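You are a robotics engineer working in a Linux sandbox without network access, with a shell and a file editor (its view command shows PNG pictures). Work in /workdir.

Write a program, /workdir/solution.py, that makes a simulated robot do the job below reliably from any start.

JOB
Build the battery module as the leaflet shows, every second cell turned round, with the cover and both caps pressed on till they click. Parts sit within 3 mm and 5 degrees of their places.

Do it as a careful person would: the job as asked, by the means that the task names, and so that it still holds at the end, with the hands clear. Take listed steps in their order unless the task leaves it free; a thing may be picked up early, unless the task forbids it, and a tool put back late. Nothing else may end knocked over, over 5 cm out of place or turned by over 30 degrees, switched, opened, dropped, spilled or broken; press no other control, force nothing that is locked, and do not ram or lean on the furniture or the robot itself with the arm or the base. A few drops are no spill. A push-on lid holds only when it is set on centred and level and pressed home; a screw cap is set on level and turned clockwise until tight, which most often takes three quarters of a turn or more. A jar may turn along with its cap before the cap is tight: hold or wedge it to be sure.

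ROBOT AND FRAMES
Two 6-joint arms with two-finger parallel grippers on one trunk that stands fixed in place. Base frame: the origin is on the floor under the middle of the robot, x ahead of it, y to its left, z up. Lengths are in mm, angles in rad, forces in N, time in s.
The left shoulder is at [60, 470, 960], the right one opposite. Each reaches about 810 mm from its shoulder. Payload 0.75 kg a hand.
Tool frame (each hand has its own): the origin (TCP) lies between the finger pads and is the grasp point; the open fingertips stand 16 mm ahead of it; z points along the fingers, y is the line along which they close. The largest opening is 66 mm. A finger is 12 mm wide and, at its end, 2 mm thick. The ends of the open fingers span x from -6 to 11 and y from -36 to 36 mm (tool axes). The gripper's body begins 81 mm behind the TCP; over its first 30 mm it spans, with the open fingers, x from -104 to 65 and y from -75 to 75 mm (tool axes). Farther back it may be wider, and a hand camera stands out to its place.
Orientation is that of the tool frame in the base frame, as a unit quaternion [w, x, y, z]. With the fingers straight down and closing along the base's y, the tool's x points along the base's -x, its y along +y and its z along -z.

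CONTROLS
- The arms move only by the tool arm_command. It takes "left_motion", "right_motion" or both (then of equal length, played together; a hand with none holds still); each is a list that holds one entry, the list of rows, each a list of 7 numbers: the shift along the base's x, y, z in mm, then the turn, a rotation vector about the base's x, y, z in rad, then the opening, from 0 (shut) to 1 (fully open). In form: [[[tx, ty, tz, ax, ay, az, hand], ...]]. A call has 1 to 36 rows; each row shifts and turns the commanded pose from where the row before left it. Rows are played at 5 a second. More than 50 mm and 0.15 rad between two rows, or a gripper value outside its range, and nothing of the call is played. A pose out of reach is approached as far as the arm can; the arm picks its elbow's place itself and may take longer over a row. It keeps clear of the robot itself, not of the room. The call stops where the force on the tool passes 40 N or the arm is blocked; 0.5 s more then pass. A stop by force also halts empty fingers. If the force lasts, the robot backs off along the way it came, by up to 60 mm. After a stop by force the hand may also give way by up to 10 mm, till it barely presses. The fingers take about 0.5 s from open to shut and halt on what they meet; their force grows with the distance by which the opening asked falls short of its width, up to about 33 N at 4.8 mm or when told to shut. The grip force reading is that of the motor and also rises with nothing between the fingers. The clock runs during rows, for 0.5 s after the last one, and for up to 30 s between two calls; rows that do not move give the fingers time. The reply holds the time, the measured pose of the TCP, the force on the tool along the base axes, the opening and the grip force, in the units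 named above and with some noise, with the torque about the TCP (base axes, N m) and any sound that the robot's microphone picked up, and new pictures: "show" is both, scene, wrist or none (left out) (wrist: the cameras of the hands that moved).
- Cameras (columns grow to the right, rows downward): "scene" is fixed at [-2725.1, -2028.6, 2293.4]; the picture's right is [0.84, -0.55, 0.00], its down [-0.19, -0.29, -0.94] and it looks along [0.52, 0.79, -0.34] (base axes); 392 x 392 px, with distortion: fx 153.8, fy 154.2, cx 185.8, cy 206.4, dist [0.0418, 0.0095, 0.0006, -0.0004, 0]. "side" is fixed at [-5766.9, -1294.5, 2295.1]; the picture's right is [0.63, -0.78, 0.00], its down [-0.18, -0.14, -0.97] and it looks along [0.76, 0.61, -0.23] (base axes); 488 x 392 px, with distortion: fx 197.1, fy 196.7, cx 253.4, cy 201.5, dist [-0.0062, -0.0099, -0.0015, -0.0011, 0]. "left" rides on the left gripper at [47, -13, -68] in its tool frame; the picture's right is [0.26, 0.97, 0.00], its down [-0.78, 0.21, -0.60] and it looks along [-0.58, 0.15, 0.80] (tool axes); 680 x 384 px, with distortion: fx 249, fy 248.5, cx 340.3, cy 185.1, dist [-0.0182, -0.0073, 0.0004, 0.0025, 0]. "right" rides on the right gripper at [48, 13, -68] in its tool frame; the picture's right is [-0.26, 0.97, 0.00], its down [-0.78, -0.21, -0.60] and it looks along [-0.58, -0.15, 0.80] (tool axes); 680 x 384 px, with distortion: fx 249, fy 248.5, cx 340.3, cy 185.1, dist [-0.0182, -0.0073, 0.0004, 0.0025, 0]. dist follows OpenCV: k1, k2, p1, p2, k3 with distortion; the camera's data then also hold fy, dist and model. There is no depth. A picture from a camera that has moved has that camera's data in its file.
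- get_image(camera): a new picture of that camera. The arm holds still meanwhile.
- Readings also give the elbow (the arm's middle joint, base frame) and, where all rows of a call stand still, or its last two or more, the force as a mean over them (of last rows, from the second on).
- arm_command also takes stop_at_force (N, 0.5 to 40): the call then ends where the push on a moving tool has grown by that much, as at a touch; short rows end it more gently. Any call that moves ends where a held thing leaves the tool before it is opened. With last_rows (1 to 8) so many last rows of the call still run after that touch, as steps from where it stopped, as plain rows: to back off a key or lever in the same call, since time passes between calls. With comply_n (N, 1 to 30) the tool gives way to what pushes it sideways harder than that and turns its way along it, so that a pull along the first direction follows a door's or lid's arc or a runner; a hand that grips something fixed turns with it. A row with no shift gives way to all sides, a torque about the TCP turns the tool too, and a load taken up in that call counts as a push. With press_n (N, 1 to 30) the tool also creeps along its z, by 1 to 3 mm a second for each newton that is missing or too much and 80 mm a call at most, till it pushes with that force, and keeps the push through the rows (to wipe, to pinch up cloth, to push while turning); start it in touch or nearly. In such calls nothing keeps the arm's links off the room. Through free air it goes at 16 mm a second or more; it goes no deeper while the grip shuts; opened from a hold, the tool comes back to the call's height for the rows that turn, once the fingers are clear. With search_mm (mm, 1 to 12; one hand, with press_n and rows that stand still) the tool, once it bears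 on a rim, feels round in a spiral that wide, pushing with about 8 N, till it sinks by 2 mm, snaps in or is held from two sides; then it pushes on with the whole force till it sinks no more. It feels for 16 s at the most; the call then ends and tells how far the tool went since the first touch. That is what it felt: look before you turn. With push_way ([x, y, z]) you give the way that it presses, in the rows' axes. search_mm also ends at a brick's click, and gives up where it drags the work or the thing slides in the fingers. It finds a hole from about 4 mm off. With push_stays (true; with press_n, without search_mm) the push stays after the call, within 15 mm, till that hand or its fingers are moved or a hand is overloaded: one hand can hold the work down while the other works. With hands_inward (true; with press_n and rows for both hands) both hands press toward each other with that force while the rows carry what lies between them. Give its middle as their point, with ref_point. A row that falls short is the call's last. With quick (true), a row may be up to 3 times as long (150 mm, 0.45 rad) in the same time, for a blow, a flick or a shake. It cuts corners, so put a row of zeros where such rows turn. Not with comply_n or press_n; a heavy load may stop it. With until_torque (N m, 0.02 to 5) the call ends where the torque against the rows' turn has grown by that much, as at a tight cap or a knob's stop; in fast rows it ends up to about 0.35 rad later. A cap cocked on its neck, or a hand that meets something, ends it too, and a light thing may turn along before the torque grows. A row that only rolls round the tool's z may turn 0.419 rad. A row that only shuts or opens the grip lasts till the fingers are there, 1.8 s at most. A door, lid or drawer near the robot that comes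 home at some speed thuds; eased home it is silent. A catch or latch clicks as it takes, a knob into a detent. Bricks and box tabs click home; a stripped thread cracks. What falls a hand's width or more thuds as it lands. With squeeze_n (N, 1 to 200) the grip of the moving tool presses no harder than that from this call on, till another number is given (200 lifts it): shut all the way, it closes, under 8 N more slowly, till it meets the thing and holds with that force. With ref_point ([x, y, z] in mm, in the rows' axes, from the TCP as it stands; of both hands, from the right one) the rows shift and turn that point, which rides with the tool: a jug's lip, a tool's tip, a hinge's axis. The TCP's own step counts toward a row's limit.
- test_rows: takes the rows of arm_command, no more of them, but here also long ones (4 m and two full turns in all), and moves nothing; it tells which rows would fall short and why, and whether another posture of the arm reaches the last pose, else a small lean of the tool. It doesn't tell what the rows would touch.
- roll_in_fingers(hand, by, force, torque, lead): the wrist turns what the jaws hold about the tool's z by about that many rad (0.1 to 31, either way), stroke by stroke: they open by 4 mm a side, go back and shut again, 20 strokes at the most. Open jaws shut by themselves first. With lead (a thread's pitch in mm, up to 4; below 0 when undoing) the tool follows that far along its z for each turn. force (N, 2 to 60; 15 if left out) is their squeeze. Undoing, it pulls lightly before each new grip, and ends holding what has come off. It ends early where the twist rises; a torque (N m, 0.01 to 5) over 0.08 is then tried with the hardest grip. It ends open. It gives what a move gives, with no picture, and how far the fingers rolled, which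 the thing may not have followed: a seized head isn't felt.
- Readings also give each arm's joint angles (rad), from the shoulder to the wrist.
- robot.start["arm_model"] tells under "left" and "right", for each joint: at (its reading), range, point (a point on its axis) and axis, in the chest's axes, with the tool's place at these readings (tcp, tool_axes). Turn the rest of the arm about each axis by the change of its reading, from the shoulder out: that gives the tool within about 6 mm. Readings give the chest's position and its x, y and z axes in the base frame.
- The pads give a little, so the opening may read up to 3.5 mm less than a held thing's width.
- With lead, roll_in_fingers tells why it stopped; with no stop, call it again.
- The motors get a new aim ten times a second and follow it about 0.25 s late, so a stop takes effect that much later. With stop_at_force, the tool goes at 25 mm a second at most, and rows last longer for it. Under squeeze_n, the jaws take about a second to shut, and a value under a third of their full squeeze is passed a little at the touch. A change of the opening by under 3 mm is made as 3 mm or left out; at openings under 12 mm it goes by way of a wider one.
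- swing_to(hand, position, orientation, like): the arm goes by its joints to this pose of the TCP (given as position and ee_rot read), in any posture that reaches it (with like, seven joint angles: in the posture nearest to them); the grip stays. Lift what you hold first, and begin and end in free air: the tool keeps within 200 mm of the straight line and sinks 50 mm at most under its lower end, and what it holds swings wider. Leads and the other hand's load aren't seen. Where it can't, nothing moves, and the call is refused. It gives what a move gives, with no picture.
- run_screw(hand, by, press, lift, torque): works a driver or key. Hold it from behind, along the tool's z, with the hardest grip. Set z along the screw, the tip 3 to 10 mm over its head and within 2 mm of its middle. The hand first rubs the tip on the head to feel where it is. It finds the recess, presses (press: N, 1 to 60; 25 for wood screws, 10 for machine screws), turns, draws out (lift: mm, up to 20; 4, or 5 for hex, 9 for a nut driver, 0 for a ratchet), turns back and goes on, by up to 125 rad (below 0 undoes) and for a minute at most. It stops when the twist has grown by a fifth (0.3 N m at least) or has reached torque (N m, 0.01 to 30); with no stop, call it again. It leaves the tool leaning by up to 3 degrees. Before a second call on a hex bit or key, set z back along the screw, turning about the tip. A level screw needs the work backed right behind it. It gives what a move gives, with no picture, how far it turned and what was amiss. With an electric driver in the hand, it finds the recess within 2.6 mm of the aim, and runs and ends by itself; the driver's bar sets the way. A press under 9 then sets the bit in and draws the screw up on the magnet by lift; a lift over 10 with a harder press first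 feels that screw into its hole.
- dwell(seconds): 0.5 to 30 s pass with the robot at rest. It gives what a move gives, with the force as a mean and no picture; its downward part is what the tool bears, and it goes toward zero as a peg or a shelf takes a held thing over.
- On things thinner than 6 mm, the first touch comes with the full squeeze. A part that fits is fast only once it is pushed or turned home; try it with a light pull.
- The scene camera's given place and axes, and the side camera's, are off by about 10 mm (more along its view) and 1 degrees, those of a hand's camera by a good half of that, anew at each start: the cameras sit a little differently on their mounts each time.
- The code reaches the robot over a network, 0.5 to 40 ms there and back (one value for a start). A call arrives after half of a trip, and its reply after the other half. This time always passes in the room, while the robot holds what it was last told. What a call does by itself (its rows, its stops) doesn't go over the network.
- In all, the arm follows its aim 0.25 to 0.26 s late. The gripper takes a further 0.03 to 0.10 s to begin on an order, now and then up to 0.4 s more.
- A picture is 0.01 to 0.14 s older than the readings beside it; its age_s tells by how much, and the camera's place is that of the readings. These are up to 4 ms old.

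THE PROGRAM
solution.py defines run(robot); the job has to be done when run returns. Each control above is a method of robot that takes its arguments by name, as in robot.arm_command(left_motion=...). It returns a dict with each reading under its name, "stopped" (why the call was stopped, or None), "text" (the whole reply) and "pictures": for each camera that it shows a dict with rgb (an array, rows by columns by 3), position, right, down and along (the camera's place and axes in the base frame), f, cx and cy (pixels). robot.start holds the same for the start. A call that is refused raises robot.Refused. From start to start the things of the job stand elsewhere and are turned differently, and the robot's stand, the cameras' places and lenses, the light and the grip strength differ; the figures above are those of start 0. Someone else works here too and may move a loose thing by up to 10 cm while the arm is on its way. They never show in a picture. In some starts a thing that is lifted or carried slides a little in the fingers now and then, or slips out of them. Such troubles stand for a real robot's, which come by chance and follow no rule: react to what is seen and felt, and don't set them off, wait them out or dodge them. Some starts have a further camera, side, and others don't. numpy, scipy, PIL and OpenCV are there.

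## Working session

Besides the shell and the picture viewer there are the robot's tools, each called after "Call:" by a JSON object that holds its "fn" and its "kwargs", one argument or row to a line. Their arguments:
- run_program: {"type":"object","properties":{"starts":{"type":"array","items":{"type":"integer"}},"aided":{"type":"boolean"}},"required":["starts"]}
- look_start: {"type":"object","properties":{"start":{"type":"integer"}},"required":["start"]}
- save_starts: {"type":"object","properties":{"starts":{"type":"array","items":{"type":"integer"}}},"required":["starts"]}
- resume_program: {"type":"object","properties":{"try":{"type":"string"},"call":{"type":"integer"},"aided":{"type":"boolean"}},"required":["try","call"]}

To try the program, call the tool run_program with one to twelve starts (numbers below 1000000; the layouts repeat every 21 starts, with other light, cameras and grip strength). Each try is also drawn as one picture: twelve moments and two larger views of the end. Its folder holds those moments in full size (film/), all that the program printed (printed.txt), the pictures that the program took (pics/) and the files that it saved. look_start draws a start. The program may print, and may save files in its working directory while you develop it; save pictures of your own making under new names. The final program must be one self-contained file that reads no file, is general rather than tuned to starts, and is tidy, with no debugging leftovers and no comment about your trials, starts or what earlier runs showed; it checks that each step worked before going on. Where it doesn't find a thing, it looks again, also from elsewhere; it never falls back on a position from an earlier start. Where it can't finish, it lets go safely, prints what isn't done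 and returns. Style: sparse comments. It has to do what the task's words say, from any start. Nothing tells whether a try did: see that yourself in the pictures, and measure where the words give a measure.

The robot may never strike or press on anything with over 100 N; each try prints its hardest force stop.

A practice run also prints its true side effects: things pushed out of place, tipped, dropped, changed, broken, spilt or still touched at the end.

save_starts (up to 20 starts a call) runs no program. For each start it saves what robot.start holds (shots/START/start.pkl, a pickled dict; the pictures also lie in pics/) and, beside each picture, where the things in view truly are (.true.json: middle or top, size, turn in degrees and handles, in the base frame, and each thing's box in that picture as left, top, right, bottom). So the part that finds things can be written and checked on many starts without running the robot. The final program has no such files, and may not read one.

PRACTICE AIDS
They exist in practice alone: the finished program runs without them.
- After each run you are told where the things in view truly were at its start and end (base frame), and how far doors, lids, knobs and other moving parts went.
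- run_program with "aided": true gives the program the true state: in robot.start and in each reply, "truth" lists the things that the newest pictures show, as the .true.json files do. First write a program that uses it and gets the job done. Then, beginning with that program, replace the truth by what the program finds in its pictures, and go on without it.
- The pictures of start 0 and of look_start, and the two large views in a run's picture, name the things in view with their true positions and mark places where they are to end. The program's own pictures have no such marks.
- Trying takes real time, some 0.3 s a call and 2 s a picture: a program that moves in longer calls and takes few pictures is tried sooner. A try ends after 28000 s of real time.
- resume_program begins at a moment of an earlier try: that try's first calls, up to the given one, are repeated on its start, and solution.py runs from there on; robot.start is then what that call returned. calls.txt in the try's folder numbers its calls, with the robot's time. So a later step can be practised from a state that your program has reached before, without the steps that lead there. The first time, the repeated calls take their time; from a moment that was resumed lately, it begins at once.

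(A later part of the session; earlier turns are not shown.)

```bash
cd /workdir; cat src/g_plan.py src/h_steps.py
```

```text
# ---------------------------------------------------------------- planning

Grasp = namedtuple("Grasp", "pose width cost firm")
# A family of grasps: the fingertips reach down to a height, with the pads over x or the tips so far ahead of the middle.
Grip = namedtuple("Grip", "headings width height cost x ahead tilts", defaults=[0, 0, None, range(0, 80, 5)])
Tweak = namedtuple("Tweak", "lift skew spare rise", defaults=[30])
Plan = namedtuple("Plan", "cost arm thing grasp tweak goal lift final")
# Jaws that close askew turn a part into line, which brings far parts within reach.
PICKS = [Tweak(0, 0, 8)] + [Tweak(0, s * skew, spare) for skew in (0.15, 0.3, 0.45, 0.6) for s in (1, -1) for spare in (26, 9)]
ROBOT_BODY = (frame(), np.array([[(-300, 200), (-700, 700), (500, 832)]], float))
PAD = np.array([3.5, 0, 10])
WEIGHT = {"cell": 5.3}
SHAKY = 7.0  # a grasp that costs this much only serves to bring a part nearer


def finger_points():
    points = []
    for z in (16, 13, 10, 6, 2, -3, -8, -14, -20, -27, -34, -42, -52, -62):
        back, front, outer = -0.8 + 0.366 * (z - 16), 8.9 - 0.2 * (z - 16), min(2.3 - 0.43 * (z - 16), 28)
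        for x in np.linspace(back, front if z > -45 else 30, 3 if z > -10 else 5):
            points += [(x, 0.1 * (16 - z), z), (x, outer, z)]
        points += [(x, outer / 2, z) for x in (back, front) if z < 4]
    return np.array(points)


FINGER_POINTS = finger_points()
BODY_BALLS = np.array([(x, y, -80, 22) for x in (-12, 12) for y in (-55, -28, 0, 28, 55)]
                      + [(0, 0, z, 42) for z in (-115, -150, -185, -215)] + [(47, y, -74, 21) for y in (-13, 13)]
                      + [(x, y, -104, 26) for x in (-50, -82) for y in (-8, 8)], float)

FOREARM_BALLS = np.array([(0, 0, -z, 36) for z in (40, 85, 130, 175)], float)


def hand_balls(width, held=None):
    """Balls (x, y, z, radius) that cover the hand and what it holds, in the tool frame."""
    points = [(FINGER_POINTS + (0, width / 2, 0)) * (1, s, 1) for s in (1, -1)]
    if held:
        points.append(apply(held.pose, part_balls(held.kind)[:, :3]))
    points = np.vstack(points)
    return np.vstack([np.c_[points, np.zeros(len(points))], BODY_BALLS])


@lru_cache(None)
def part_balls(kind):
    return np.vstack([list(itertools.product(*(np.linspace(a, b, int((b - a) / 22) + 2) for a, b in extent), [0]))
                      for extent in SHAPES[kind].boxes])


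def solids(world, without=()):
    return [(t.pose, t.shape.boxes) for t in world.things if t not in without] + world.boards + [ROBOT_BODY]


def clearance(poses, balls, obstacles, table=True):
    """The least gap, 30 at most, that the balls have at each of these poses."""
    P = np.float32(apply(poses, balls[:, :3]))
    radii = np.broadcast_to(np.float32(balls[:, 3]), P.shape[:2])
    gaps = np.minimum(P[..., 2] - TABLE - radii, 30) if table else np.full(P.shape[:2], 30.0)
    for pose, boxes in obstacles:
        Q = apply(np.float32(inv(pose)), P)
        low, high = boxes[..., 0].min(0), boxes[..., 1].max(0)
        near = (np.abs(Q - (low + high) / 2) - (high - low) / 2).max(-1) < radii + 30
        d = np.abs(Q[near][:, None] - boxes.mean(2)) - np.ptp(boxes, axis=2) / 2
        d = norm(np.maximum(d, 0)) + np.minimum(d.max(-1), 0)
        gaps[near] = np.minimum(gaps[near], d.min(1, initial=99) - radii[near])
    return gaps.min(1)


def room(arm, q, balls, obstacles, table=True):
    return np.minimum(clearance(arm.pose(q), balls, obstacles, table), clearance(arm.forearm(q), FOREARM_BALLS, obstacles))


@lru_cache(None)
def grasps(kind):
    """Tool poses in the part's frame, with the width gripped and a cost."""
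    across, along = (0, np.pi), (np.pi / 2, -np.pi / 2)
    round_about = np.arange(12) * np.pi / 6
    cap = [Grip(round_about, 24, 10)]
    grips = {"cell": [Grip(across, 28, 83), Grip([0], 28, 83, 1.2, -12), Grip([np.pi], 28, 83, 1.2, 12)]
             + [Grip(round_about, 6.4, 100, SHAKY, x, tilts=range(0, 105, 5)) for x in (POST, -POST)],
             "separator": [Grip(across, 3, 81), Grip(along, 24, 80, 5, ahead=-0.7)],
             "link": [Grip(across, 18.2, 5), Grip(along, 16.2, 8, 0.2), Grip(along, 16.2, 6, 2, ahead=4)],
             "cover": [Grip(along, 14, 37), Grip(across, 56, 37, 0.5)], "red cap": cap, "black cap": cap}[kind]
    found, tips = [], FINGER_POINTS[:6] * (1, 0, 1)
    for grip in grips:
        for heading, tilt, flip in itertools.product(grip.headings, np.radians(grip.tilts), (0, np.pi)):
            R, forward = tool_down(heading, tilt) @ turn(2, flip), turn(2, heading)[:, 0]
            p = (grip.x, 0, 0) - R @ PAD
            p[2] = grip.height - (tips @ R[2]).min()
            if grip.ahead is not None:
                p += forward * (grip.ahead - ((tips @ R.T + p) @ forward).max())
            found.append((frame(p, R), grip.width, grip.cost + (tilt / 0.8) ** 2, grip.cost < SHAKY))
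    return Grasp(*map(np.array, zip(*found)))


def strain(q, margin=0.02):
    """A cost for postures near the joints' limits; endless beyond them."""
    _, shoulder, elbow, roll, pitch, spin = np.moveaxis(q, -1, 0)
    soft = np.maximum([12 * (shoulder - 1.12), 4 * (1.1 - elbow), 8 * (0.8 - elbow), 3 * (0.55 - pitch),
                       4 * (pitch - 1.85), np.abs(spin) - 2.6], 0).sum(0)
    return np.where(slack(q) > margin, soft + 0.1 * roll ** 2, np.inf)


def crowding(gap, least):
    return np.where(gap > least, 0.15 * np.maximum(6 - gap, 0), np.inf)


def grasp_costs(arm, kind, G, pose, obstacles, tweaks, least, wanted=True):
    """The cost of each wanted grasp of a part at this pose, and the tweak that gives it."""
    costs, chosen = np.full(len(G.cost), np.inf), np.zeros(len(G.cost), int)
    for k, tweak in enumerate(tweaks):
        raised = shifted(pose, tweak.lift * UP)
        turned = raised @ planar(0, 0, 0, tweak.skew)
        overlap = max(-clearance(turned[None], part_balls(kind), obstacles, False)[0], 0) if tweak.skew else 0
        if overlap > 22:
            continue
        T = turned @ G.pose
        q = arm.joints(T)
        reach = strain(np.array([q, arm.joints(shifted(T, (tweak.rise - tweak.lift) * UP))]), 0.02 * np.sign(least)).max(0)
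        reach += 0.02 * tweak.lift + 5 * abs(tweak.skew) + 0.3 * overlap + 0.6 * arm.overload(q, WEIGHT.get(kind, 0))
        for width in np.unique(G.width):
            todo = np.flatnonzero(wanted & (reach < costs) & (G.width == width))
            if len(todo):
                balls = hand_balls(min(width + 2 * tweak.spare, OPEN))
                own = clearance(T[todo], balls, [(raised, SHAPES[kind].boxes)], False) + 3 * (not tweak.skew)
                cost = reach[todo] + crowding(np.minimum(room(arm, q[todo], balls, obstacles), own), least)
                better = cost < costs[todo]
                costs[todo[better]], chosen[todo[better]] = cost[better], k
    return costs, chosen


def staging_places(world, kind, obstacles):
    """Upright poses on the bare mat, well clear of its edges and of other things."""
    free = cv2.distanceTransform(np.uint8(world.table & (world.mat >= 1)), cv2.DIST_L2, 5) * MAP_STEP
    radius, turns = norm(SHAPES[kind].high[:2]), SHAPES[kind].turns
    spots = world.grid[::5, ::5][free[::5, ::5] > radius + 12]
    gaps = clearance(frame(np.c_[spots, np.full(len(spots), TABLE + 5)]), np.array([(0, 0, 0, radius)]), obstacles, False)
    yaws = np.arange(0, 2 * np.pi / turns - 0.01, np.pi / 8) if turns else np.arange(12) * np.pi / 6
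    return np.array([planar(x, y, TABLE, yaw) for x, y in spots[gaps > 14] for yaw in yaws]).reshape(-1, 4, 4)


class Planner:
    """Ways to bring a part to a step's place, straight or by way of the table."""

    def __init__(self, world, step):
        self.world, self.step, self.kind = world, step, step.kind
        self.placing = {arm: self.finals(arm, grasps(self.kind), 0.8) for arm in world.arms}

    def finals(self, arm, G, least):
        """For each grasp, the cost of the best goal, that goal, and the lift at which to let go."""
        goals, tweaks = self.step.goals(self.world), [Tweak(lift, 0, 2.5, self.step.gates[0].height + 10) for lift in self.step.lifts]
        obstacles = solids(self.world, [self.step.thing])
        tried = [grasp_costs(arm, self.kind, G, goal, obstacles, tweaks, least, G.firm) for goal, _ in goals]
        costs = np.array([own + extra for (own, _), (_, extra) in zip(tried, goals)])
        return costs.min(0), [(goals[k][0], tweaks[tried[k][1][i]].lift) for i, k in enumerate(costs.argmin(0))]

    def picks(self, things, shunned):
        """Plans that begin with a pick, best first."""
        G, found, picking = grasps(self.kind), [], {}
        for arm, thing in itertools.product(self.world.arms, things):
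            cost, tweak = grasp_costs(arm, self.kind, G, thing.pose, solids(self.world, [thing]), PICKS[:None if thing.upright() else 1], 2)
            picking[arm, thing] = cost + G.cost + shunned(arm, thing), tweak
            total, ends = picking[arm, thing][0] + self.placing[arm][0], self.placing[arm][1]
            found += [Plan(total[i], arm, thing, i, PICKS[tweak[i]], *ends[i], True)
                      for i in np.argsort(total)[:6] if np.isfinite(total[i])]
        if min([plan.cost for plan in found], default=np.inf) > 4:
            for (arm, thing), (cost, tweak) in picking.items():
                found += [Plan(total, arm, thing, i, PICKS[tweak[i]], place, 0, False)
                          for total, i, place in self.detours(arm, G, cost, thing.pose, solids(self.world, [thing]))]
        best = {(plan.arm, plan.thing, plan.grasp): plan for plan in sorted(found, key=lambda plan: -plan.cost)}
        return sorted(best.values(), key=lambda plan: plan.cost)

    def places(self, arm):
        """Plans for the part that the arm holds, best first."""
        G = Grasp(inv(arm.held.pose)[None], np.array([arm.held.width]), np.zeros(1), np.ones(1, bool))
        (cost,), (end,) = self.finals(arm, G, -0.7)
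        if np.isfinite(cost):
            yield Plan(cost, arm, None, 0, None, *end, True)
        found = self.detours(arm, G, G.cost, arm.tool(), solids(self.world))
        for total, _, place in sorted(found, key=lambda f: f[0]):
            yield Plan(total, arm, None, 0, None, place, 0, False)

    def detours(self, arm, first, costs, start, obstacles):
        """Places on the table that one of the first grasps reaches and from which the goal can be reached."""
        if self.kind == "separator" or np.isinf(costs).all():
            return []
        G, found, places = grasps(self.kind), [], staging_places(self.world, self.kind, obstacles)

        def leg(arm, G, own):
            best = np.argsort(own)[:30]
            q = arm.joints(places[:, None] @ G.pose[best])
            return (strain(q) + 0.6 * arm.overload(q, WEIGHT.get(self.kind, 0)) + own[best]).min(1)

        onward = np.min([leg(a, G, G.cost + self.placing[a][0]) for a in self.world.arms], 0)
        again = leg(arm, G, G.cost) + 15
        rough = leg(arm, first, costs) + np.minimum(onward, again) + 0.002 * norm(places[:, :2, 3] - start[:2, 3])
        for _ in range(12):
            if rough.min(initial=np.inf) == np.inf:
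                break
            k = rough.argmin()
            rough[norm(places[:, :2, 3] - places[k, :2, 3]) < 30] += 0.7
            rough[k] = np.inf
            down = costs + grasp_costs(arm, self.kind, first, places[k], obstacles, [Tweak(0, 0, 4)], 3, costs < costs.min() + 3)[0]
            then = min((G.cost + self.placing[a][0] + grasp_costs(a, self.kind, G, places[k], obstacles, PICKS[:1], 4,
                                                                  np.isfinite(self.placing[a][0]))[0]).min() for a in self.world.arms)
            if np.isfinite(down.min() + min(then, again[k])):
                found.append((down.min() + min(then, again[k]) + 3, down.argmin(), places[k]))
        return found


def tipped(pose, shares):
    """A fallen part's poses as it is tipped upright about its edge on the table."""
    edge = frame(np.r_[pose[:2, 3], TABLE])
    R = Rotation.from_rotvec(np.outer(shares, np.cross(pose[:3, 2], UP)) * np.pi / 2).as_matrix()
    return edge @ frame(R=R) @ inv(edge) @ pose


def raisings(world, thing, shunned):
    """Plans that tip a fallen cell upright, or drag it to where that can be done, with its poses on the way; best first."""
    G, obstacles, weight = grasps(thing.kind), solids(world, [thing]), WEIGHT[thing.kind] / 2
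    arc, middle, found = tipped(thing.pose, np.linspace(0, 1, 13)), thing.middle() * (1, 1, 0), []
    for arm in world.arms:
        costs = grasp_costs(arm, thing.kind, G, thing.pose, obstacles, [Tweak(0, 0, 6, 10)], 2)[0] + shunned(arm, thing)
        costs += ~G.firm + 3 * np.abs((thing.pose @ G.pose)[:, 2, 1])
        use, inward = np.argsort(costs)[:40], (arm.base()[:3, 3] - middle) * (1, 1, 0)
        for pull, side, yaw in itertools.product((0, 50, 100, 150), (0, 60, -60), np.arange(-3, 4) * 0.4):
            d = (pull * inward + side * np.cross(UP, inward)) / norm(inward)
            drag = np.array([planar(*middle + s * d, s * yaw) @ frame(-middle) for s in np.linspace(0, 1, 9)])
            path = np.concatenate([arc[:1], drag @ arc[1], drag[-1] @ arc])
            q = arm.joints(path[:, None] @ G.pose[use])
            total = costs[use] + (strain(q) + 3 * arm.overload(q, weight)).max(0) + 0.025 * norm(d) + 3 * abs(yaw)
            total[np.abs(np.diff(q, axis=0)).max((0, 2)) > 0.5] = np.inf
            found += [(total[k], arm, use[k], path, norm(d) + abs(yaw) > 0) for k in np.argsort(total)[:3] if np.isfinite(total[k])]
    for cost, arm, i, path, dragged in sorted(found, key=lambda f: f[0])[:300]:
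        if (room(arm, arm.joints(path @ G.pose[i]), hand_balls(G.width[i] + 12), obstacles).min() > 2
                and clearance(path, part_balls(thing.kind), obstacles, False).min() > min(clearance(path[:1], part_balls(thing.kind), obstacles, False)[0] - 2, 5)
                and world.on_table(path[:, :2, 3]).all()):
            yield Plan(cost, arm, thing, i, Tweak(0, 0, 6), path[:11] if dragged else arc, 0, False)


def pokes(world, point, without, favourite):
    """Arms and tool poses that put the shut fingertips on a point, with the hand in line with the arm; best first."""
    found, obstacles = [], solids(world, without)
    for arm in world.arms:
        d = point - arm.base()[:3, 3]
        for side, tilt, flip in itertools.product((0, 0.2, -0.2), np.radians(range(10, 65, 5)), (0, 1)):
            R = tool_down(np.arctan2(d[1], d[0]) + side, tilt) @ turn(2, flip * np.pi)
            tip = FINGER[1, 1 - flip] * (1, 0, 1)
            T = frame(point - R @ tip, R)
            q = arm.joints(np.array([T, shifted(T, 25 * UP)]))
            cost = strain(q).max() + (tilt / 0.8) ** 2 + 4 * abs(side) + 0.5 * flip + 0.5 * (arm is not favourite)
            if np.isfinite(cost):
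                found.append((cost + crowding(room(arm, q[:1], hand_balls(0), obstacles)[0], 1.5), arm, T, tip))
    return [f[1:] for f in sorted(found, key=lambda f: f[0]) if np.isfinite(f[0])]


def within_reach(arm, T):
    """The pose, drawn in toward the shoulder where it is too far."""
    d = apply(T, (0, 0, -HAND)) - arm.base()[:3, 3]
    level = norm(d[..., :2])
    excess = np.maximum(level - np.sqrt(np.maximum(598 ** 2 - d[..., 2] ** 2, 1)), 0)
    return shifted(T, -d * (1, 1, 0) * (excess / level)[..., None])


def postures(arm, poses):
    """The nearest that the arm gets to these poses."""
    q = arm.joints(within_reach(arm, poses))
    q[:, 4] = np.clip(q[:, 4], LOW[4], HIGH[4])
    return q


def straight(arm, A, B, weight=0.0, step=6.0):
    """Postures along a line. Where the shoulder is too weak to rise, the elbow makes up the height."""
    d, offsets = log(inv(A) @ B), arm.errors[6:12]
    count = int(max(norm(d[:3]) / step, norm(d[3:]) / 0.04)) + 1
    path = postures(arm, np.array([A @ exp(d * s) for s in np.linspace(0, 1, count + 1)]))
    for before, q in zip(path, path[1:]):
        if q[1] < before[1] and arm.overload(before, weight):
            q[:] = with_shoulder(q + offsets, before[1] + offsets[1]) - offsets
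    return path


def crossings(arm, a, b):
    """Ways from one posture to another: level ones first, round either way, then straight in the joints."""
    A, B, shoulder = arm.pose(a), arm.pose(b), arm.base()[:3, 3]
    s = np.linspace(0, 1, 41)
    ends = np.array([apply(T, (0, 0, -HAND)) - shoulder for T in (A, B)])
    r, azimuth, z = (np.interp(s, (0, 1), v) for v in (norm(ends[:, :2]), np.arctan2(ends[:, 1], ends[:, 0]), ends[:, 2]))
    D = B[:3, :3] @ A[:3, :3].T
    yaw = np.arctan2(D[1, 0] - D[0, 1], D[0, 0] + D[1, 1])
    for swing, inward in itertools.product((yaw, yaw - np.copysign(2 * np.pi, yaw)), (0, 70)):
        wrist = shoulder + np.c_[(r - inward * np.sin(np.pi * s))[:, None] * np.c_[np.cos(azimuth), np.sin(azimuth)], z]
        lean = rotvec(turn(2, -swing) @ D)
        R = turn(2, swing * s) @ Rotation.from_rotvec(lean * s[:, None]).as_matrix() @ A[:3, :3]
        yield postures(arm, frame(wrist + HAND * R[:, :, 2], R))
    yield np.linspace(a, b, 41)


def route(world, arm, start, goal, held, width, without=()):
    """Legs of joint angles that lead clear of everything: up, across and down. None if there are none."""
    A, B, weight = arm.pose(start), arm.pose(goal), held.weight if held else 0.0
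    balls, obstacles = hand_balls(width, held), solids(world, without)
    ends = room(arm, np.array([start, goal]), balls, obstacles)
    drop = max(T[2, 3] - (apply(T, balls[:, :3])[:, 2] - balls[:, 3]).min() for T in (A, B))
    fallback = None

    def sound(path):
        change = np.diff(path, axis=0)
        return (slack(path).min() > min(slack(start), slack(goal), 0) - 0.03 and np.abs(change).max() < 0.45
                and np.minimum(change[:, 1], 0) @ (arm.overload(path[1:], weight) > RESERVE) > -0.004)

    low, high = [0, 50, 90], [135, 160, 190, 230, 280]
    for height in TABLE + drop + np.array(low + high if norm((A - B)[:2, 3]) < 120 else high + low[::-1]):
        up = straight(arm, A, shifted(A, max(height - A[2, 3], 0) * UP), weight, 12)
        down = straight(arm, shifted(B, max(height - B[2, 3], 0) * UP), B, 0, 12)
        if any(not sound(leg) or room(arm, leg, balls, obstacles).min() < min(end, 6) - 2
               for leg, end in zip((up, down), ends)):
            continue
        for across in filter(sound, crossings(arm, up[-1], down[0])):
            T = arm.pose(across)
            travelled = np.minimum(norm(T[:, :3, 3] - T[0, :3, 3]), norm(T[:, :3, 3] - T[-1, :3, 3]))
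            if (room(arm, across, balls, obstacles) > np.minimum(8 + 0.3 * travelled, 24)).all():
                if not held or (T[:, 2, :3] @ A[2, :3]).min() > min(B[2, :3] @ A[2, :3], 0.94) - 0.01:
                    return up, across, down
                if not weight:
                    fallback = fallback or (up, across, down)
    return fallback


def retreat(world, arm, start, held, without=(), enough=np.inf):
    """Legs that draw a heavy part in along the table till the shoulder can lift it, after a step aside if need be."""
    A, balls, obstacles = arm.pose(start), hand_balls(held.width, held), solids(world, without)
    height = apply(A @ held.pose, part_balls(held.kind)[:, :3])[:, 2].min() - TABLE
    least = min(room(arm, start[None], balls, obstacles, False)[0], 8) - 2

    def clear(path):
        moved = norm((arm.pose(path) - A)[:, :2, 3])
        gaps = room(arm, path, balls, obstacles, False) - np.minimum(least + 0.2 * moved, 6)
        return (gaps > 0) & (slack(path) > -0.03) & (path[:, 2] > min(0.65, start[2] - 0.02))

    best = min(arm.overload(start, held.weight + 0.4) - 0.3, enough if held.firm else np.inf), None
    for lift, angle, side in [(0, 0, 0), *itertools.product((15, 30, 60), (0.05, 0.1, 0.16, 0.23, 0.3, 0.4, 0.55) * held.firm, (1, -1))]:
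        up = straight(arm, A, shifted(A, max(lift - height, 0) * UP), held.weight)
        aside = np.linspace(up[-1], up[-1] + side * angle * np.eye(6)[0], 30)
        B = arm.pose(up[0] + aside[-1] - up[-1])
        C = shifted(B, (0.5 - height) * UP)
        legs, inward = (up, aside, np.vstack([up[::-1] + aside[-1] - up[-1], straight(arm, B, C)])), np.r_[(arm.base() - C)[:2, 3], 0]
        for bearing in (0, 0.35, -0.35, 0.7, -0.7, 0.95, -0.95) * bool(clear(np.vstack(legs)).all()):
            pull = straight(arm, C, shifted(C, turn(2, bearing) @ inward * 260 / norm(inward)))
            left = arm.overload(pull, held.weight + 0.4)
            count = np.r_[clear(pull) & world.on_table(arm.pose(pull)[:, :2, 3]), False].argmin()
            needed = max(np.r_[left == 0, True].argmax() + 1, 2 if held.firm else 9)
            if count >= needed:
                return *legs, pull[:needed]
            if count > 2 and left[count - 1] < best[0]:
                best = left[count - 1], (*legs, pull[:count])
    return best[1]


def viewpoints(world, arm, point, distances, without=()):
    """Postures, with their costs, from which the camera sees the point between the open fingers."""
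    R = np.array([tool_down(heading, tilt) @ turn(2, flip) for heading in np.arange(16) * np.pi / 8
                  for tilt in np.radians([0, 15, 30, 45]) for flip in (0, np.pi)])
    T = np.concatenate([frame(point - R @ apply(arm.mount, (0, -0.08 * d, d)), R) for d in distances])
    q, rays = arm.joints(T), apply(T, arm.mount[:3, 3]) - point
    cost = strain(q) + 3 * (1 - rays[:, 2] / norm(rays)) + norm(rays) / 150 + 0.4 * np.abs(q - arm.q).max(1)
    keep = np.flatnonzero(np.isfinite(cost) & (rays[:, 2] > 0.5 * norm(rays)))
    keep = keep[room(arm, q[keep], hand_balls(OPEN), solids(world)) > 18]
    sight = point + np.linspace(0.12, 0.8, 16)[:, None, None] * rays[keep]
    gaps = clearance(frame(sight.reshape(-1, 3)), np.zeros((1, 4)), solids(world, without), False)
    cost[keep] += 0.2 * np.maximum(10 - gaps.reshape(16, -1).min(0), 0)
    return [(cost[i], q[i], point + rays[i]) for i in keep]
# ---------------------------------------------------------------- the leaflet's steps

FLOOR, RIB, WASHER, COVER, HOLE = 5.0, 25.0, 104.0, 92.2, 27.0
# A narrow on a part's way down: its height over the seat, the play along x and y, the drop that shows it is passed,
# and the shift along y and lean with which to meet it.
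Gate = namedtuple("Gate", "height x y drop shift lean", defaults=[3.5, 0, 0])
GATES = {"cell": [Gate(95, 3.0, 2.4), Gate(56, 2.6, 2.4), Gate(18, 2.6, 1.3)],
         "cell by the wall": [Gate(95, 3.0, 2.2, 3.5, -1.6, 0.015), Gate(56, 2.6, 2.2, 3.5, -0.8, 0.02), Gate(18, 2.6, 1.4, 3.5, 0.5, 0.022)],
         "separator": [Gate(76.5, 3.0, 1.2), Gate(36, 2.8, 2.0)], "link": [Gate(12, 1.6, 1.6)],
         "cover": [Gate(8.2, 1.0, 2.0, 2.8)], "red cap": [Gate(6, 1.2, 1.2, 2.3)], "black cap": [Gate(6, 1.2, 1.2, 2.3)]}
CLICKING = ("cover", "red cap", "black cap")
TOPS = {"cell": 95.0, "separator": 93.2, "link": 16.0, "cover": 51.0, "red cap": 22.0, "black cap": 22.0}


class Step:
    """A part's place in the case's frame, and how far above it the fingers may let go.

    A part that sits on others follows them where they are a little off.
    """

    def __init__(self, name, kind, x, y, z, yaw, lifts=(0,), leans=(0,), on=()):
        self.name, self.kind, self.pose, self.lifts, self.leans, self.on = name, kind, planar(x, y, z, yaw), lifts, leans, on
        self.gates, self.thing = GATES[kind], None
        self.clicked = self.pressed = self.done = False

    def place(self, world):
        return world.all("case")[0].pose @ self.pose

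    def seat(self, world):
        place, shift = self.place(world), np.zeros(3)
        for step in self.on:
            point = np.r_[self.pose[0, 3], step.pose[1, 3] if len(self.on) > 1 else self.pose[1, 3], self.pose[2, 3]]
            shift += apply(step.thing.pose @ inv(step.pose), point) - apply(place @ inv(self.pose), point)
        return shifted(place, np.clip(shift / max(len(self.on), 1), -2.5, 2.5) * (1, 1, 0))

    def goals(self, world):
        """The poses that would do, with a cost for those that lean."""
        turns = SHAPES[self.kind].turns or 12
        return [(self.seat(world) @ frame(R=turn(2, k * 2 * np.pi / turns) @ turn(0, a) @ turn(1, b)), 12 * (abs(a) + abs(b)))
                for k in range(turns) for a in self.leans for b in self.leans]

    def offset(self, world):
        """How far the part is from its place, in mm and rad, and how far it stands proud of it."""
        T = inv(self.place(world)) @ self.thing.pose
        yaw, turns = np.arctan2(T[1, 0], T[0, 0]), self.thing.shape.turns
        T = T @ planar(0, 0, 0, (wrap(yaw * turns) / turns if turns else 0) - yaw)
        shift = apply(T, self.thing.shape.middle) - self.thing.shape.middle
        return norm(shift), norm(rotvec(T[:3, :3])), shift[2]


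def leaflet_steps():
    slot = {k: (2.5 - k) * PITCH for k in (1, 2, 3, 4)}
    cells = {k: Step(f"cell {k}", "cell", 0, slot[k], FLOOR, 0 if k % 2 else np.pi, (0, 4, 8, 11, 14, 15.5)) for k in (1, 3, 2, 4)}
    cells[1].gates = cells[4].gates = GATES["cell by the wall"]
    separators = [Step(f"separator {k}", "separator", 0, (2 - k) * PITCH, RIB, 0, (0, 4, 8, 14, 20)) for k in (1, 2, 3)]
    links = [Step(f"link {k}-{k + 1}", "link", POST if k % 2 else -POST, (2 - k) * PITCH, WASHER, np.pi / 2,
                  (0, 3, 5, 7), (0, -0.14, 0.14), (cells[k], cells[k + 1])) for k in (1, 3, 2)]
    cover = Step("cover", "cover", 0, 0, COVER, 0)
    caps = [Step(kind, kind, -POST, slot[k], COVER + HOLE, 0, on=(cover,)) for kind, k in (("black cap", 1), ("red cap", 4))]
    return [*cells.values(), *separators, *links, cover, *caps]
```

```bash
cd /workdir; cat src/e_arm.py src/f_world.py
```

```text
# ---------------------------------------------------------------- arms

OPEN = 66.0
STIFFNESS = np.array([43.0, 265.0, 227.0, 90.0, 75.0, 90.0])
PLAYS = np.array([(-2.5, 0, -1.5, -3, -3.8, -3), (2.5, 0, 11.5, 3, 2.5, 3)]) * 1e-3
SAG = np.array([0, 0, 1.3, 11, 15, 0]) * 1e-3  # rad for each N m of weight
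JITTER = np.array([1.3, 2.2, 2.5, 5.0, 5.0, 4.0]) * 1e-3
STRENGTH, RESERVE = 17.3, 1.0  # the torque, in N m, up to which the shoulder rises readily, and what more it may
SUBSETS = [np.flatnonzero(bits) for bits in itertools.product((0, 1), repeat=6)][1:]


def stairs(before, path, dragging):
    """Postures, and whether each is a stair.

    With the arm nearly straight, the friction of shoulder and elbow turning against each other
    reads as a collision. There they take turns, the rising one first unless the table is to bear the load.
    """
    for q in path:
        d = q - before
        if min(q[2], before[2]) < (1.2 if dragging else 0.95) and d[1] * d[2] < 0 and min(abs(d[1]), abs(d[2])) > 3e-4:
            half, waiting = before + d / 2, 1 + int((d[2] > 0) != dragging)
            half[[waiting, 3 - waiting]] = before[waiting], q[3 - waiting]
            half[4] -= (half[1] + half[2] - before[1] - before[2] - (d[1] + d[2]) / 2) * np.cos(q[3])
            yield half, True
            yield q, True
        else:
            yield q, False
        before = q


class Arm:
    """One arm: its calibration, and joint-level control that allows for sag and friction."""

    def __init__(self, robot, side):
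        self.robot, self.side = robot, side
        self.errors = np.zeros(18)  # base pose, joint offsets, tool pose
        self.opening, self.strength = 1.0, STRENGTH
        self.learnt = np.zeros((2, 6))
        self.take(robot.start)
        self.aim, self.lost = self.q.copy(), True
        self.held, self.snaps = None, 0
        view = View(robot.start["pictures"][side])
        self.told_mount = inv(self.read) @ view.read
        self.mount, self.mount_match = view.find_mount(self.told_mount, self.width)

    def take(self, reply):
        side = self.side
        q = np.array(reply[side + "_joint angles"])[[0, 1, 3, 4, 5, 6]] * SIGN[side]
        w, x, y, z = reply[side + "_ee_rot"]
        self.read = frame(reply[side + "_position"], Rotation.from_quat([x, y, z, w]).as_matrix())
        T, axes, points = chain(q)  # the tool's position is read more finely than the joints
        J = np.vstack([np.cross(axes, T[:3, 3] - points).T / 160, axes.T])
        r = np.r_[(self.read[:3, 3] - SHOULDER[side] - T[:3, 3]) / 160, rotvec(self.read[:3, :3] @ T[:3, :3].T)]
        self.q = q + np.linalg.solve(J.T @ J + np.eye(6), J.T @ r)
        self.width = reply[side + "_width"]
        self.force = np.array(reply.get(side + "_mean force", reply[side + "_wrist_force"]))
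        self.reply = reply

    def call(self, control, **arguments):
        try:
            self.take(getattr(self.robot, control)(**arguments))
        except self.robot.Refused as refusal:
            raise Trouble(str(refusal)) from refusal
        self.snaps += "snap" in self.reply["text"]

    def base(self):
        return shifted(exp(self.errors[:6]), SHOULDER[self.side])

    def pose(self, q):
        return self.base() @ chain(q + self.errors[6:12])[0] @ exp(self.errors[12:])

    def forearm(self, q):
        q = q + self.errors[6:12]
        return self.base() @ frame(chain(q)[2][..., 3, :], turn(2, q[..., 0]) @ turn(1, q[..., 1] + q[..., 2]))

    def joints(self, T):
        return inverse(inv(self.base()) @ T @ inv(exp(self.errors[12:]))) - self.errors[6:12]

    def tool(self):
        return self.pose(self.q)

    def view(self):
        view = View(self.reply["pictures"][self.side])
        view.free &= view.outside_fingers(self.mount, self.width)
        view.q = inverse(frame(self.read[:3, 3] - SHOULDER[self.side], (view.read @ inv(self.told_mount))[:3, :3]))
        return view

    def jacobian(self, q, point):
        _, axes, points = chain(q + self.errors[6:12])
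        base = self.base()
        axes = axes @ base[:3, :3].T
        return np.vstack([np.cross(axes, point - apply(base, points)).T, axes.T])

    def weight(self):
        return self.held.weight if self.held else 0.0

    def overload(self, q, weight):
        """How much more torque it takes to raise the shoulder with this weight in the hand than there is."""
        return np.maximum(shoulder_torque(q, weight)[1] - self.strength, 0) * (weight > 0)

    def borne(self, q, dragging):
        """The weight that the arm bears; when dragging, the table bears what is too much for the shoulder."""
        empty, each = shoulder_torque(q, 0)[1], shoulder_torque(q, 1)[1] - shoulder_torque(q, 0)[1]
        return np.clip((self.strength - 0.5 - empty) / each, 0, self.weight()) if dragging else self.weight()

    def lag(self, q, way, dragging=False):
        """How far each joint is off its command while it moves the given way (1, -1, or 0 for at ease)."""
        weight = self.borne(q, dragging)
        sag = self.jacobian(q, self.pose(q)[:3, 3])[2] * -1e-3 * (weight + 3) * SAG
        edges = PLAYS + sag + np.outer((-0.33, 0.33), np.abs(sag))
        edges[:, 1] = np.array(shoulder_torque(q, weight)) / STIFFNESS[1]
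        forward, backward = edges + self.learnt
        return forward * (1 + way) / 2 + backward * (1 - way) / 2

    def play(self, aims, rest=1, look=False):
        """Commands these joint angles one after the other, a row each or more."""
        rows, before = [], self.aim
        for aim in aims:
            for n in itertools.count(1):
                T = chain(np.linspace(before, aim, n + 1))[0]
                steps = [np.r_[b[:3, 3] - a[:3, 3], rotvec(b[:3, :3] @ a[:3, :3].T)] for a, b in zip(T, T[1:])]
                if all(norm(s[:3]) < 48 and norm(s[3:]) < 0.145 for s in steps):
                    break
            rows += zip(steps, np.linspace(before, aim, n + 1)[1:])
            before = aim
        rows += [(np.zeros(6), before)] * rest
        for i in range(0, len(rows), 36):
            part = rows[i:i + 36]
            motion = [[[float(v) for v in step] + [float(self.opening)] for step, _ in part]]
            show = "wrist" if look and i + 36 >= len(rows) else "none"
            TRACE["aims"] = self.side, self.weight(), self.learnt.copy(), self.q, self.aim, np.array([a for _, a in part])  # DBG
            self.call("arm_command", show=show, **{self.side + "_motion": motion})
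            self.aim = part[-1][1]
            if self.reply["stopped"] or "out of reach" in self.reply["text"]:
                self.aim, self.lost = self.q - np.clip(0, self.lag(self.q, 1), self.lag(self.q, -1)), True
                return False
        return True

    def swing(self, q):
        """Goes by the joints to an absolute command."""
        aim = q - self.lag(q, 0)
        T = shifted(chain(aim)[0], SHOULDER[self.side])
        x, y, z, w = Rotation.from_matrix(T[:3, :3]).as_quat().tolist()
        like = np.insert(aim * SIGN[self.side], 2, 0).tolist()
        self.call("swing_to", hand=self.side, position=T[:3, 3].tolist(), orientation=[w, x, y, z], like=like)
        self.aim, self.lost = aim, bool(self.reply["stopped"])

    def follow(self, path, learn=0.0, rest=0, look=False, dragging=False):
        """Runs along a list of joint angles, leading each joint by its friction, and eases off at the end."""
        if self.lost:
            with suppress(Trouble):
                self.swing(self.q)
        aims, at, last = [], self.q, np.zeros(6)
        for q, stair in stairs(self.q, np.minimum(path, HIGH), dragging):
            way = np.sign(q - at) * (np.abs(q - at) > 3e-4)
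            at, last = np.where(way, q, at), np.where(way, way, last)
            lead = np.where((way == 0) & stair & [0, 1, 1, 0, 0, 0], -0.3 * last, last)
            aims += [at - self.lag(q, lead, dragging)] * (3 if stair else 1)
        aims += aims[-1:] * 2 + [at - self.lag(at, 0, dragging)]
        if np.abs(at - self.q).max() < 0.04:
            aims = np.where(last == 0, self.aim, aims)
        start = self.q
        done = self.play(aims, rest, look)
        needed = shoulder_torque(self.q, self.weight())[1]
        if self.weight() and not dragging and self.q[1] > at[1] + 0.02 and 0 < self.strength - needed < 2:
            self.strength = max(needed - 0.6, STRENGTH - 2.5)
            dbg("weak", self.strength)  # DBG
        elif done and learn and not self.lost:
            miss = np.clip(self.q - at, -0.012, 0.012)
            change = np.where(np.abs(self.q - start) < 5e-4, miss - 1e-3 * last, learn * miss)
            for j in np.flatnonzero(last):
                self.learnt[int(last[j] < 0), j] += change[j]
            self.learnt = np.clip(self.learnt, -0.015, 0.015)
        return done

    def glide(self, legs, speed=40.0, dragging=False, **options):
        """Runs along legs of joint angles, easing into and out of each; speed is in mm a row."""
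        path = []
        for leg in legs:
            change = np.diff(leg, axis=0)
            spare = np.maximum(self.strength + 1.2 - shoulder_torque(leg[1:], self.borne(leg[1:], dragging))[1], 0.8)
            steps = np.max([norm(np.diff(self.pose(leg)[:, :3, 3], axis=0)), 330 * np.abs(change).max(1),
                            -100 * speed * change[:, 1] / spare], 0)
            s = np.r_[0, np.cumsum(steps)]
            if s[-1] > 0.5:
                u = np.linspace(0, 1, int(1.4 * s[-1] / speed) + 3)[1:]
                u = s[-1] * (0.4 * u + 0.3 - 0.3 * np.cos(np.pi * u))
                path += list(np.transpose([np.interp(u, s, q) for q in leg.T]))
        return self.follow(path or [self.q], dragging=dragging, **options)

    def dip(self, depth):
        """Lowers the hand by the shoulder alone, which keeps it from straying sideways."""
        angle = -depth / self.jacobian(self.q, self.tool()[:3, 3])[2, 1]
        return self.follow([self.q + angle * s * np.eye(6)[1] for s in (1 / 3, 2 / 3, 1)])

    def lean(self, q, tip, force):
        """Bears straight down with this force on what the tip touched in the posture q, and resists its sliding."""
        point = apply(self.pose(q), tip)
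        J = self.jacobian(q, point)
        slid = np.clip((apply(self.tool(), tip) - point) * (1, 1, 0), -5, 5)
        aim = q - self.lag(q, 0) - J[2] * force * 1e-3 / STIFFNESS - np.linalg.solve(J, np.r_[1.5 * slid, 0, 0, 0]) * (force > 0)
        return self.play(np.linspace(self.aim, aim, 5)[1:], 4)

    def grip(self, width, rows=4, look=False):
        self.opening = np.clip(width / OPEN, 0, 1)
        return self.play([], rows, look)

    def holds(self):
        return self.width > max(self.held.width - 5, 0.6)

    def error(self, goal, held):
        return log(inv(goal) @ self.tool() @ held)

    def settle(self, goal, held, tolerance, tries=10):
        """Nudges single joints till the frame held (in the tool) lies at the goal within the tolerance."""
        tolerance = np.array(tolerance, float)
        for _ in range(tries):
            e = self.error(goal, held) / tolerance
            if np.abs(e).max() < 1:
                return True
            J = np.kron(np.eye(2), goal[:3, :3].T) @ self.jacobian(self.q, goal[:3, 3]) / tolerance[:, None]
            best, weak = (e @ e, None), self.overload(self.q, self.weight()) > RESERVE
            for use in SUBSETS:
                A = J[:, use]
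                step = -np.linalg.solve(A.T @ A + 300 * np.eye(len(use)), A.T @ e)
                cost = ((e + A @ step) ** 2).sum() + 0.3 * ((A * JITTER[use]) ** 2).sum() + 300 * step @ step
                step = np.bincount(use, step, 6)
                if cost < best[0] and np.abs(step).max() > 5e-4 and not (weak and step[1] < 0):
                    best = cost, step
            if best[1] is None or not self.follow([self.q + best[1]], learn=0.4):
                break
        return np.abs(self.error(goal, held) / tolerance).max() < 1
# ---------------------------------------------------------------- what is where

Sighting = namedtuple("Sighting", "arm q thing pose information gradient")
ARM_SPREAD = np.array([5, 5, 5, 0.012, 0.012, 0.004, 0.015, 0.015, 0.015, 0.05, 0.05, 0.05,
                       0.7, 0.7, 0.7, 0.005, 0.005, 0.005])
ON_TABLE = np.array([300, 300, 0.1, 0.001, 0.001, 3])
NEARBY = np.array([3, 3, 0.1, 0.001, 0.001, 0.05])
ROUGHLY = np.array([15, 15, 0.1, 0.001, 0.001, 0.5])
NOISE = np.diag(np.array([0.25, 0.25, 0.3, 0.003, 0.003, 0.002]) ** 2)
PLAY = np.diag(np.array([0.5, 0.5, 0.1, 0.001, 0.001, 0.005]) ** 2)
MAP_STEP = 5.0


class Thing:
    """A part at rest. Once it has moved, a new Thing stands for it."""

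    def __init__(self, kind, pose, spread=ON_TABLE, loose=True):
        self.kind, self.shape, self.loose = kind, SHAPES[kind], loose
        self.pose = self.anchor = pose
        self.prior = np.diag(np.asarray(spread, float) ** -2.0)
        if loose:
            A = np.kron(np.eye(2), pose[:3, :3])
            self.prior = A.T @ self.prior @ A
        self.index, self.seen, self.favour, self.stray = None, 0.0, 0.0, False

    def upright(self):
        return self.pose[2, 2] > 0.8

    def middle(self):
        return apply(self.pose, self.shape.middle)


class World:
    def __init__(self, arms):
        self.arms, self.things, self.past, self.sightings = arms, [], [], []
        self.covariance = np.diag(np.tile(ARM_SPREAD, len(arms)) ** 2)
        self.settled = 0
        self.grid = np.stack(np.meshgrid(*(np.arange(*AREA[:, k], MAP_STEP) for k in (0, 1)), indexing="ij"), -1)
        self.mat = np.zeros(self.grid.shape[:2])
        self.table, self.boards, self.lost, self.fallen = None, [], {}, set()

    def add(self, thing):
        thing.index = len(self.covariance)
        self.covariance = np.pad(self.covariance, (0, 6))
        self.covariance[-6:, -6:] = np.linalg.inv(thing.prior)
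        self.things.append(thing)
        return thing

    def remove(self, thing):
        if thing in self.things:
            self.things.remove(thing)
            self.past.append(thing)

    def renew(self, thing):
        self.remove(thing)
        own = slice(thing.index, thing.index + 6)
        fresh = Thing(thing.kind, thing.pose, loose=thing.loose)
        fresh.prior, fresh.seen, fresh.favour = np.linalg.inv(self.covariance[own, own] + PLAY), thing.seen, thing.favour
        return self.add(fresh)

    def all(self, kind):
        return [thing for thing in self.things if thing.kind == kind]

    def lacking(self):
        """The kinds of which a part has not been found."""
        have = [t.kind for t in self.things] + [arm.held.kind for arm in self.arms if arm.held]
        if "stand" not in have and "separator" not in have:
            return [k for k in KINDS if have.count(k) < KINDS[k][0] and k not in ("stand", "separator")]
        return [k for k in KINDS if have.count(k) < KINDS[k][0] and k != "rack"]

    def linearise(self, arm, q, pose):
        """A pose as the camera has it, and how that changes with the arm's errors."""
        tool, base = arm.pose(q), arm.base()
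        J = np.c_[adjoint(base), arm.jacobian(q, np.zeros(3)), adjoint(tool)]
        first = 18 * self.arms.index(arm)
        return inv(tool @ arm.mount) @ pose, -adjoint(inv(pose)) @ J, np.arange(first, first + 18)

    def adjust(self, rounds):
        """Bundle adjustment of the arms' errors and the things' poses."""
        things = self.things + self.past
        for _ in range(rounds):
            H, g = np.zeros_like(self.covariance), np.zeros(len(self.covariance))
            for i, arm in enumerate(self.arms):
                own = np.arange(18 * i, 18 * i + 18)
                H[own, own], g[own] = ARM_SPREAD ** -2.0, -arm.errors * ARM_SPREAD ** -2.0
            for thing in things:
                own = slice(thing.index, thing.index + 6)
                H[own, own], g[own] = thing.prior, thing.prior @ log(inv(thing.pose) @ thing.anchor)
            for i, s in enumerate(self.sightings):
                pose, J, columns = self.linearise(s.arm, s.q, s.thing.pose)
                J, columns = np.c_[J, np.eye(6)], np.r_[columns, s.thing.index + np.arange(6)]
                r = log(inv(pose) @ s.pose) + s.gradient
                w = 1 / (1 + r @ s.information @ r / 30) if i < self.settled else 1
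                H[np.ix_(columns, columns)] += w * J.T @ s.information @ J
                g[columns] += w * J.T @ s.information @ r
            self.covariance, self.settled = np.linalg.inv(H), len(self.sightings)
            step = self.covariance @ g
            for i, arm in enumerate(self.arms):
                arm.errors = arm.errors + step[18 * i:18 * i + 18]
            for thing in things:
                thing.pose = thing.pose @ exp(step[thing.index:thing.index + 6])

    def scene(self, arm, view, without=None):
        items = [(t.shape, inv(view.pose) @ t.pose) for t in self.things if t is not without]
        return items + ([(arm.held.shape, inv(arm.mount) @ arm.held.pose)] if arm.held else [])

    def measure(self, arm, view, thing, start=None):
        """Fits a thing to the picture and keeps the sighting if it is good."""
        expected, J, columns = self.linearise(arm, view.q, thing.pose)
        J, columns = np.c_[J, np.eye(6)], np.r_[columns, thing.index + np.arange(6)]
        spread = 2 * J @ self.covariance[np.ix_(columns, columns)] @ J.T + 4 * NOISE
        doubt = np.sqrt(np.trace(spread[:3, :3])) * view.focal[0] / norm(apply(expected, thing.shape.middle))
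        reaches = (7, 3, 3) if start is not None else (5, 3) if doubt < 2 else (10, 5, 3) if doubt < 6 else (24, 12, 6, 3)
        others = self.scene(arm, view, thing)
        fit = view.fit(thing.shape, expected, spread, others, reaches, start)
        if fit is None or fit.match < 0.55 or fit.hits < 12:
            return False
        shown, alike, _ = view.agreement([(thing.shape, fit.pose)] + others)
        if thing.kind == "separator" and not thing.loose:  # only its thin top shows
            thing.stray |= view.stray(fit.pose, others) > 25
            alike += 0.4 * (fit.match > 0.75)
        if shown < 0.15 * thing.loose or alike < 0.6:
            return False
        H = fit.information / 2
        soft = np.linalg.solve(np.eye(6) + H @ NOISE, H)
        offset = np.linalg.solve(H + 1e-3 * np.linalg.inv(spread), fit.gradient / 2)
        self.sightings.append(Sighting(arm, view.q, thing, fit.pose, (soft + soft.T) / 2, offset))
        thing.seen += fit.match * min(shown, 0.8)
        if thing.kind in ("cell", "cover"):
            thing.favour += view.favour([(thing.shape, fit.pose)] + others)
        view.measured.add(thing)
        return True

    def observe(self, arm, view, kinds=KINDS):
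        """Checks the known things against a picture, and searches it for those that are lacking."""
        view.pose = arm.pose(view.q) @ arm.mount
        gone = []
        for thing in sorted(self.things, key=lambda t: -norm(t.shape.high - t.shape.low)):
            items = [(thing.shape, inv(view.pose) @ thing.pose)] + self.scene(arm, view, thing)
            shown, alike, bare = view.agreement(items)
            if shown < (0.2 if thing.loose else 0.02) or norm(items[0][1][:3, 3]) > 620 or thing in view.measured:
                continue
            before = self.covariance[18 * self.arms.index(arm) + 11, 18 * self.arms.index(arm) + 11]
            if self.measure(arm, view, thing):
                if before > 0.01 ** 2:
                    self.adjust(2)
                    view.pose = arm.pose(view.q) @ arm.mount
            elif shown > 0.45 and (bare > 0.3 or thing.seen < 0.6) and thing.loose:
                gone.append(thing)
        for thing in gone:
            self.remove(thing)
            self.lost[thing.kind] = thing.middle()[:2]
        if self.settled < len(self.sightings):
            self.adjust(2)
        view.pose = arm.pose(view.q) @ arm.mount
        for kind in self.lacking():
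            if kind in kinds:
                self.discover(arm, view, kind)
        for thing in [t for t in self.things if t.loose and t.favour < -8]:
            self.remove(thing)
            self.measure(arm, view, self.add(Thing(thing.kind, thing.pose @ HALF_TURN, NEARBY)))

    def take_stock(self, views):
        """Searches the pictures for the large parts first, since bits of them can pass for small ones."""
        for kinds in (("case", "rack", "cover", "cell"), KINDS):
            for arm, view in views:
                self.observe(arm, view, kinds)
        for arm, view in views:
            self.map(arm, view)
        self.chart()

    def unexplained(self, arm, view):
        _, index, _ = view.draw(self.scene(arm, view), (0, 0), view.size, 1)
        return view.free & (cv2.dilate(np.uint8(index > 0), np.ones((3, 3), np.uint8)) == 0)

    def discover(self, arm, view, kind):
        free = self.unexplained(arm, view)
        slots = [(1, stand.pose @ T) for stand in self.all("stand") for T in RACK if kind == "separator"]
        rests = range(1 + len(FALLS.get(kind, ())) * (kind in self.fallen))
        for quality, pose in slots + sorted((f for rest in rests for f in search(view, free, kind, rest)), key=lambda f: -f[0]):
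            if quality < 0.74 or kind not in self.lacking():
                return
            if kind in SMALL and not on_mat(view, free, SHAPES[kind], pose):
                continue
            parts = [Thing(kind, pose, loose=kind != "case")]
            if kind == "rack":
                parts = [Thing("stand", pose)] + [Thing("separator", pose @ T) for T in RACK]
                fit = view.fit(SHAPES[kind], inv(view.pose) @ pose, np.diag([10, 10, 5, 0.03, 0.03, 0.1]) ** 2,
                               self.scene(arm, view), (10, 5, 3))
                if fit is None or fit.match < 0.6:
                    continue
                for part in parts:
                    part.start = fit.pose @ inv(pose) @ part.pose
            if any(norm((t.middle() - p.middle())[:2]) < 22 for t in self.things for p in parts if t.kind != "stand"):
                continue
            for part in parts:
                self.add(part)
            if sum(self.measure(arm, view, p, getattr(p, "start", inv(view.pose) @ p.pose)) for p in parts) > len(parts) / 2:
                self.adjust(2)
                view.pose = arm.pose(view.q) @ arm.mount
            else:
                del self.things[-len(parts):], self.sightings[self.settled:]
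                self.covariance = self.covariance[:parts[0].index, :parts[0].index]

    def map(self, arm, view):
        """Tallies where the bare mat shows, and tells where it does from close by."""
        P = apply(inv(view.pose), np.dstack([self.grid, np.full(self.mat.shape, TABLE)]))
        u = np.rint(view.pixel(P)).astype(int)
        inside = (P[..., 2] > 40) & (norm(P) < 750) & ((u >= 0) & (u < view.size)).all(-1)
        x, y = u[inside].T
        tally = np.zeros(self.mat.shape)
        tally[inside] = self.unexplained(arm, view)[y, x] * np.where(view.hues[y, x] == GREEN, 1, -0.5)
        self.mat += tally
        return (tally > 0) & (norm(P) < 480)

    def on_table(self, points):
        return self.table[tuple(np.clip((points - AREA[0]) // MAP_STEP, 0, np.array(self.table.shape) - 1).astype(int).T)]

    def chart(self):
        """Finds the table's outline, and takes what else stands on it for a board that leans back."""
        outline = np.zeros(self.mat.shape, np.uint8)
        cv2.fillConvexPoly(outline, cv2.convexHull(cv2.findNonZero(cv2.erode(np.uint8(self.mat >= 1), np.ones((3, 3))))), 1)
        self.table = outline > 0
        other = cv2.morphologyEx(np.uint8((self.mat < -0.9) & self.table), cv2.MORPH_OPEN, np.ones((7, 25), np.uint8))
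        count, labels = cv2.connectedComponents(other)
        self.boards = []
        for label in range(1, count):
            columns = np.flatnonzero((labels == label).any(0))
            x, y = self.grid[(labels == label)[:, columns].argmax(0), columns].T
            inner = slice(len(x) // 6, len(x) - len(x) // 6)
            slope, foot = np.polyfit(y[inner] - y.mean(), x[inner], 1)
            if np.ptp(y) > 250 and abs(slope) < 0.6 and foot > 450:
                pose = planar(foot - 5, y.mean(), TABLE, -np.arctan(slope)) @ frame(R=turn(1, 0.4))
                self.boards.append((pose, np.array([[(0, 200), (-np.ptp(y) / 2, np.ptp(y) / 2), (0, 310)]])))
                self.table &= labels != label
```

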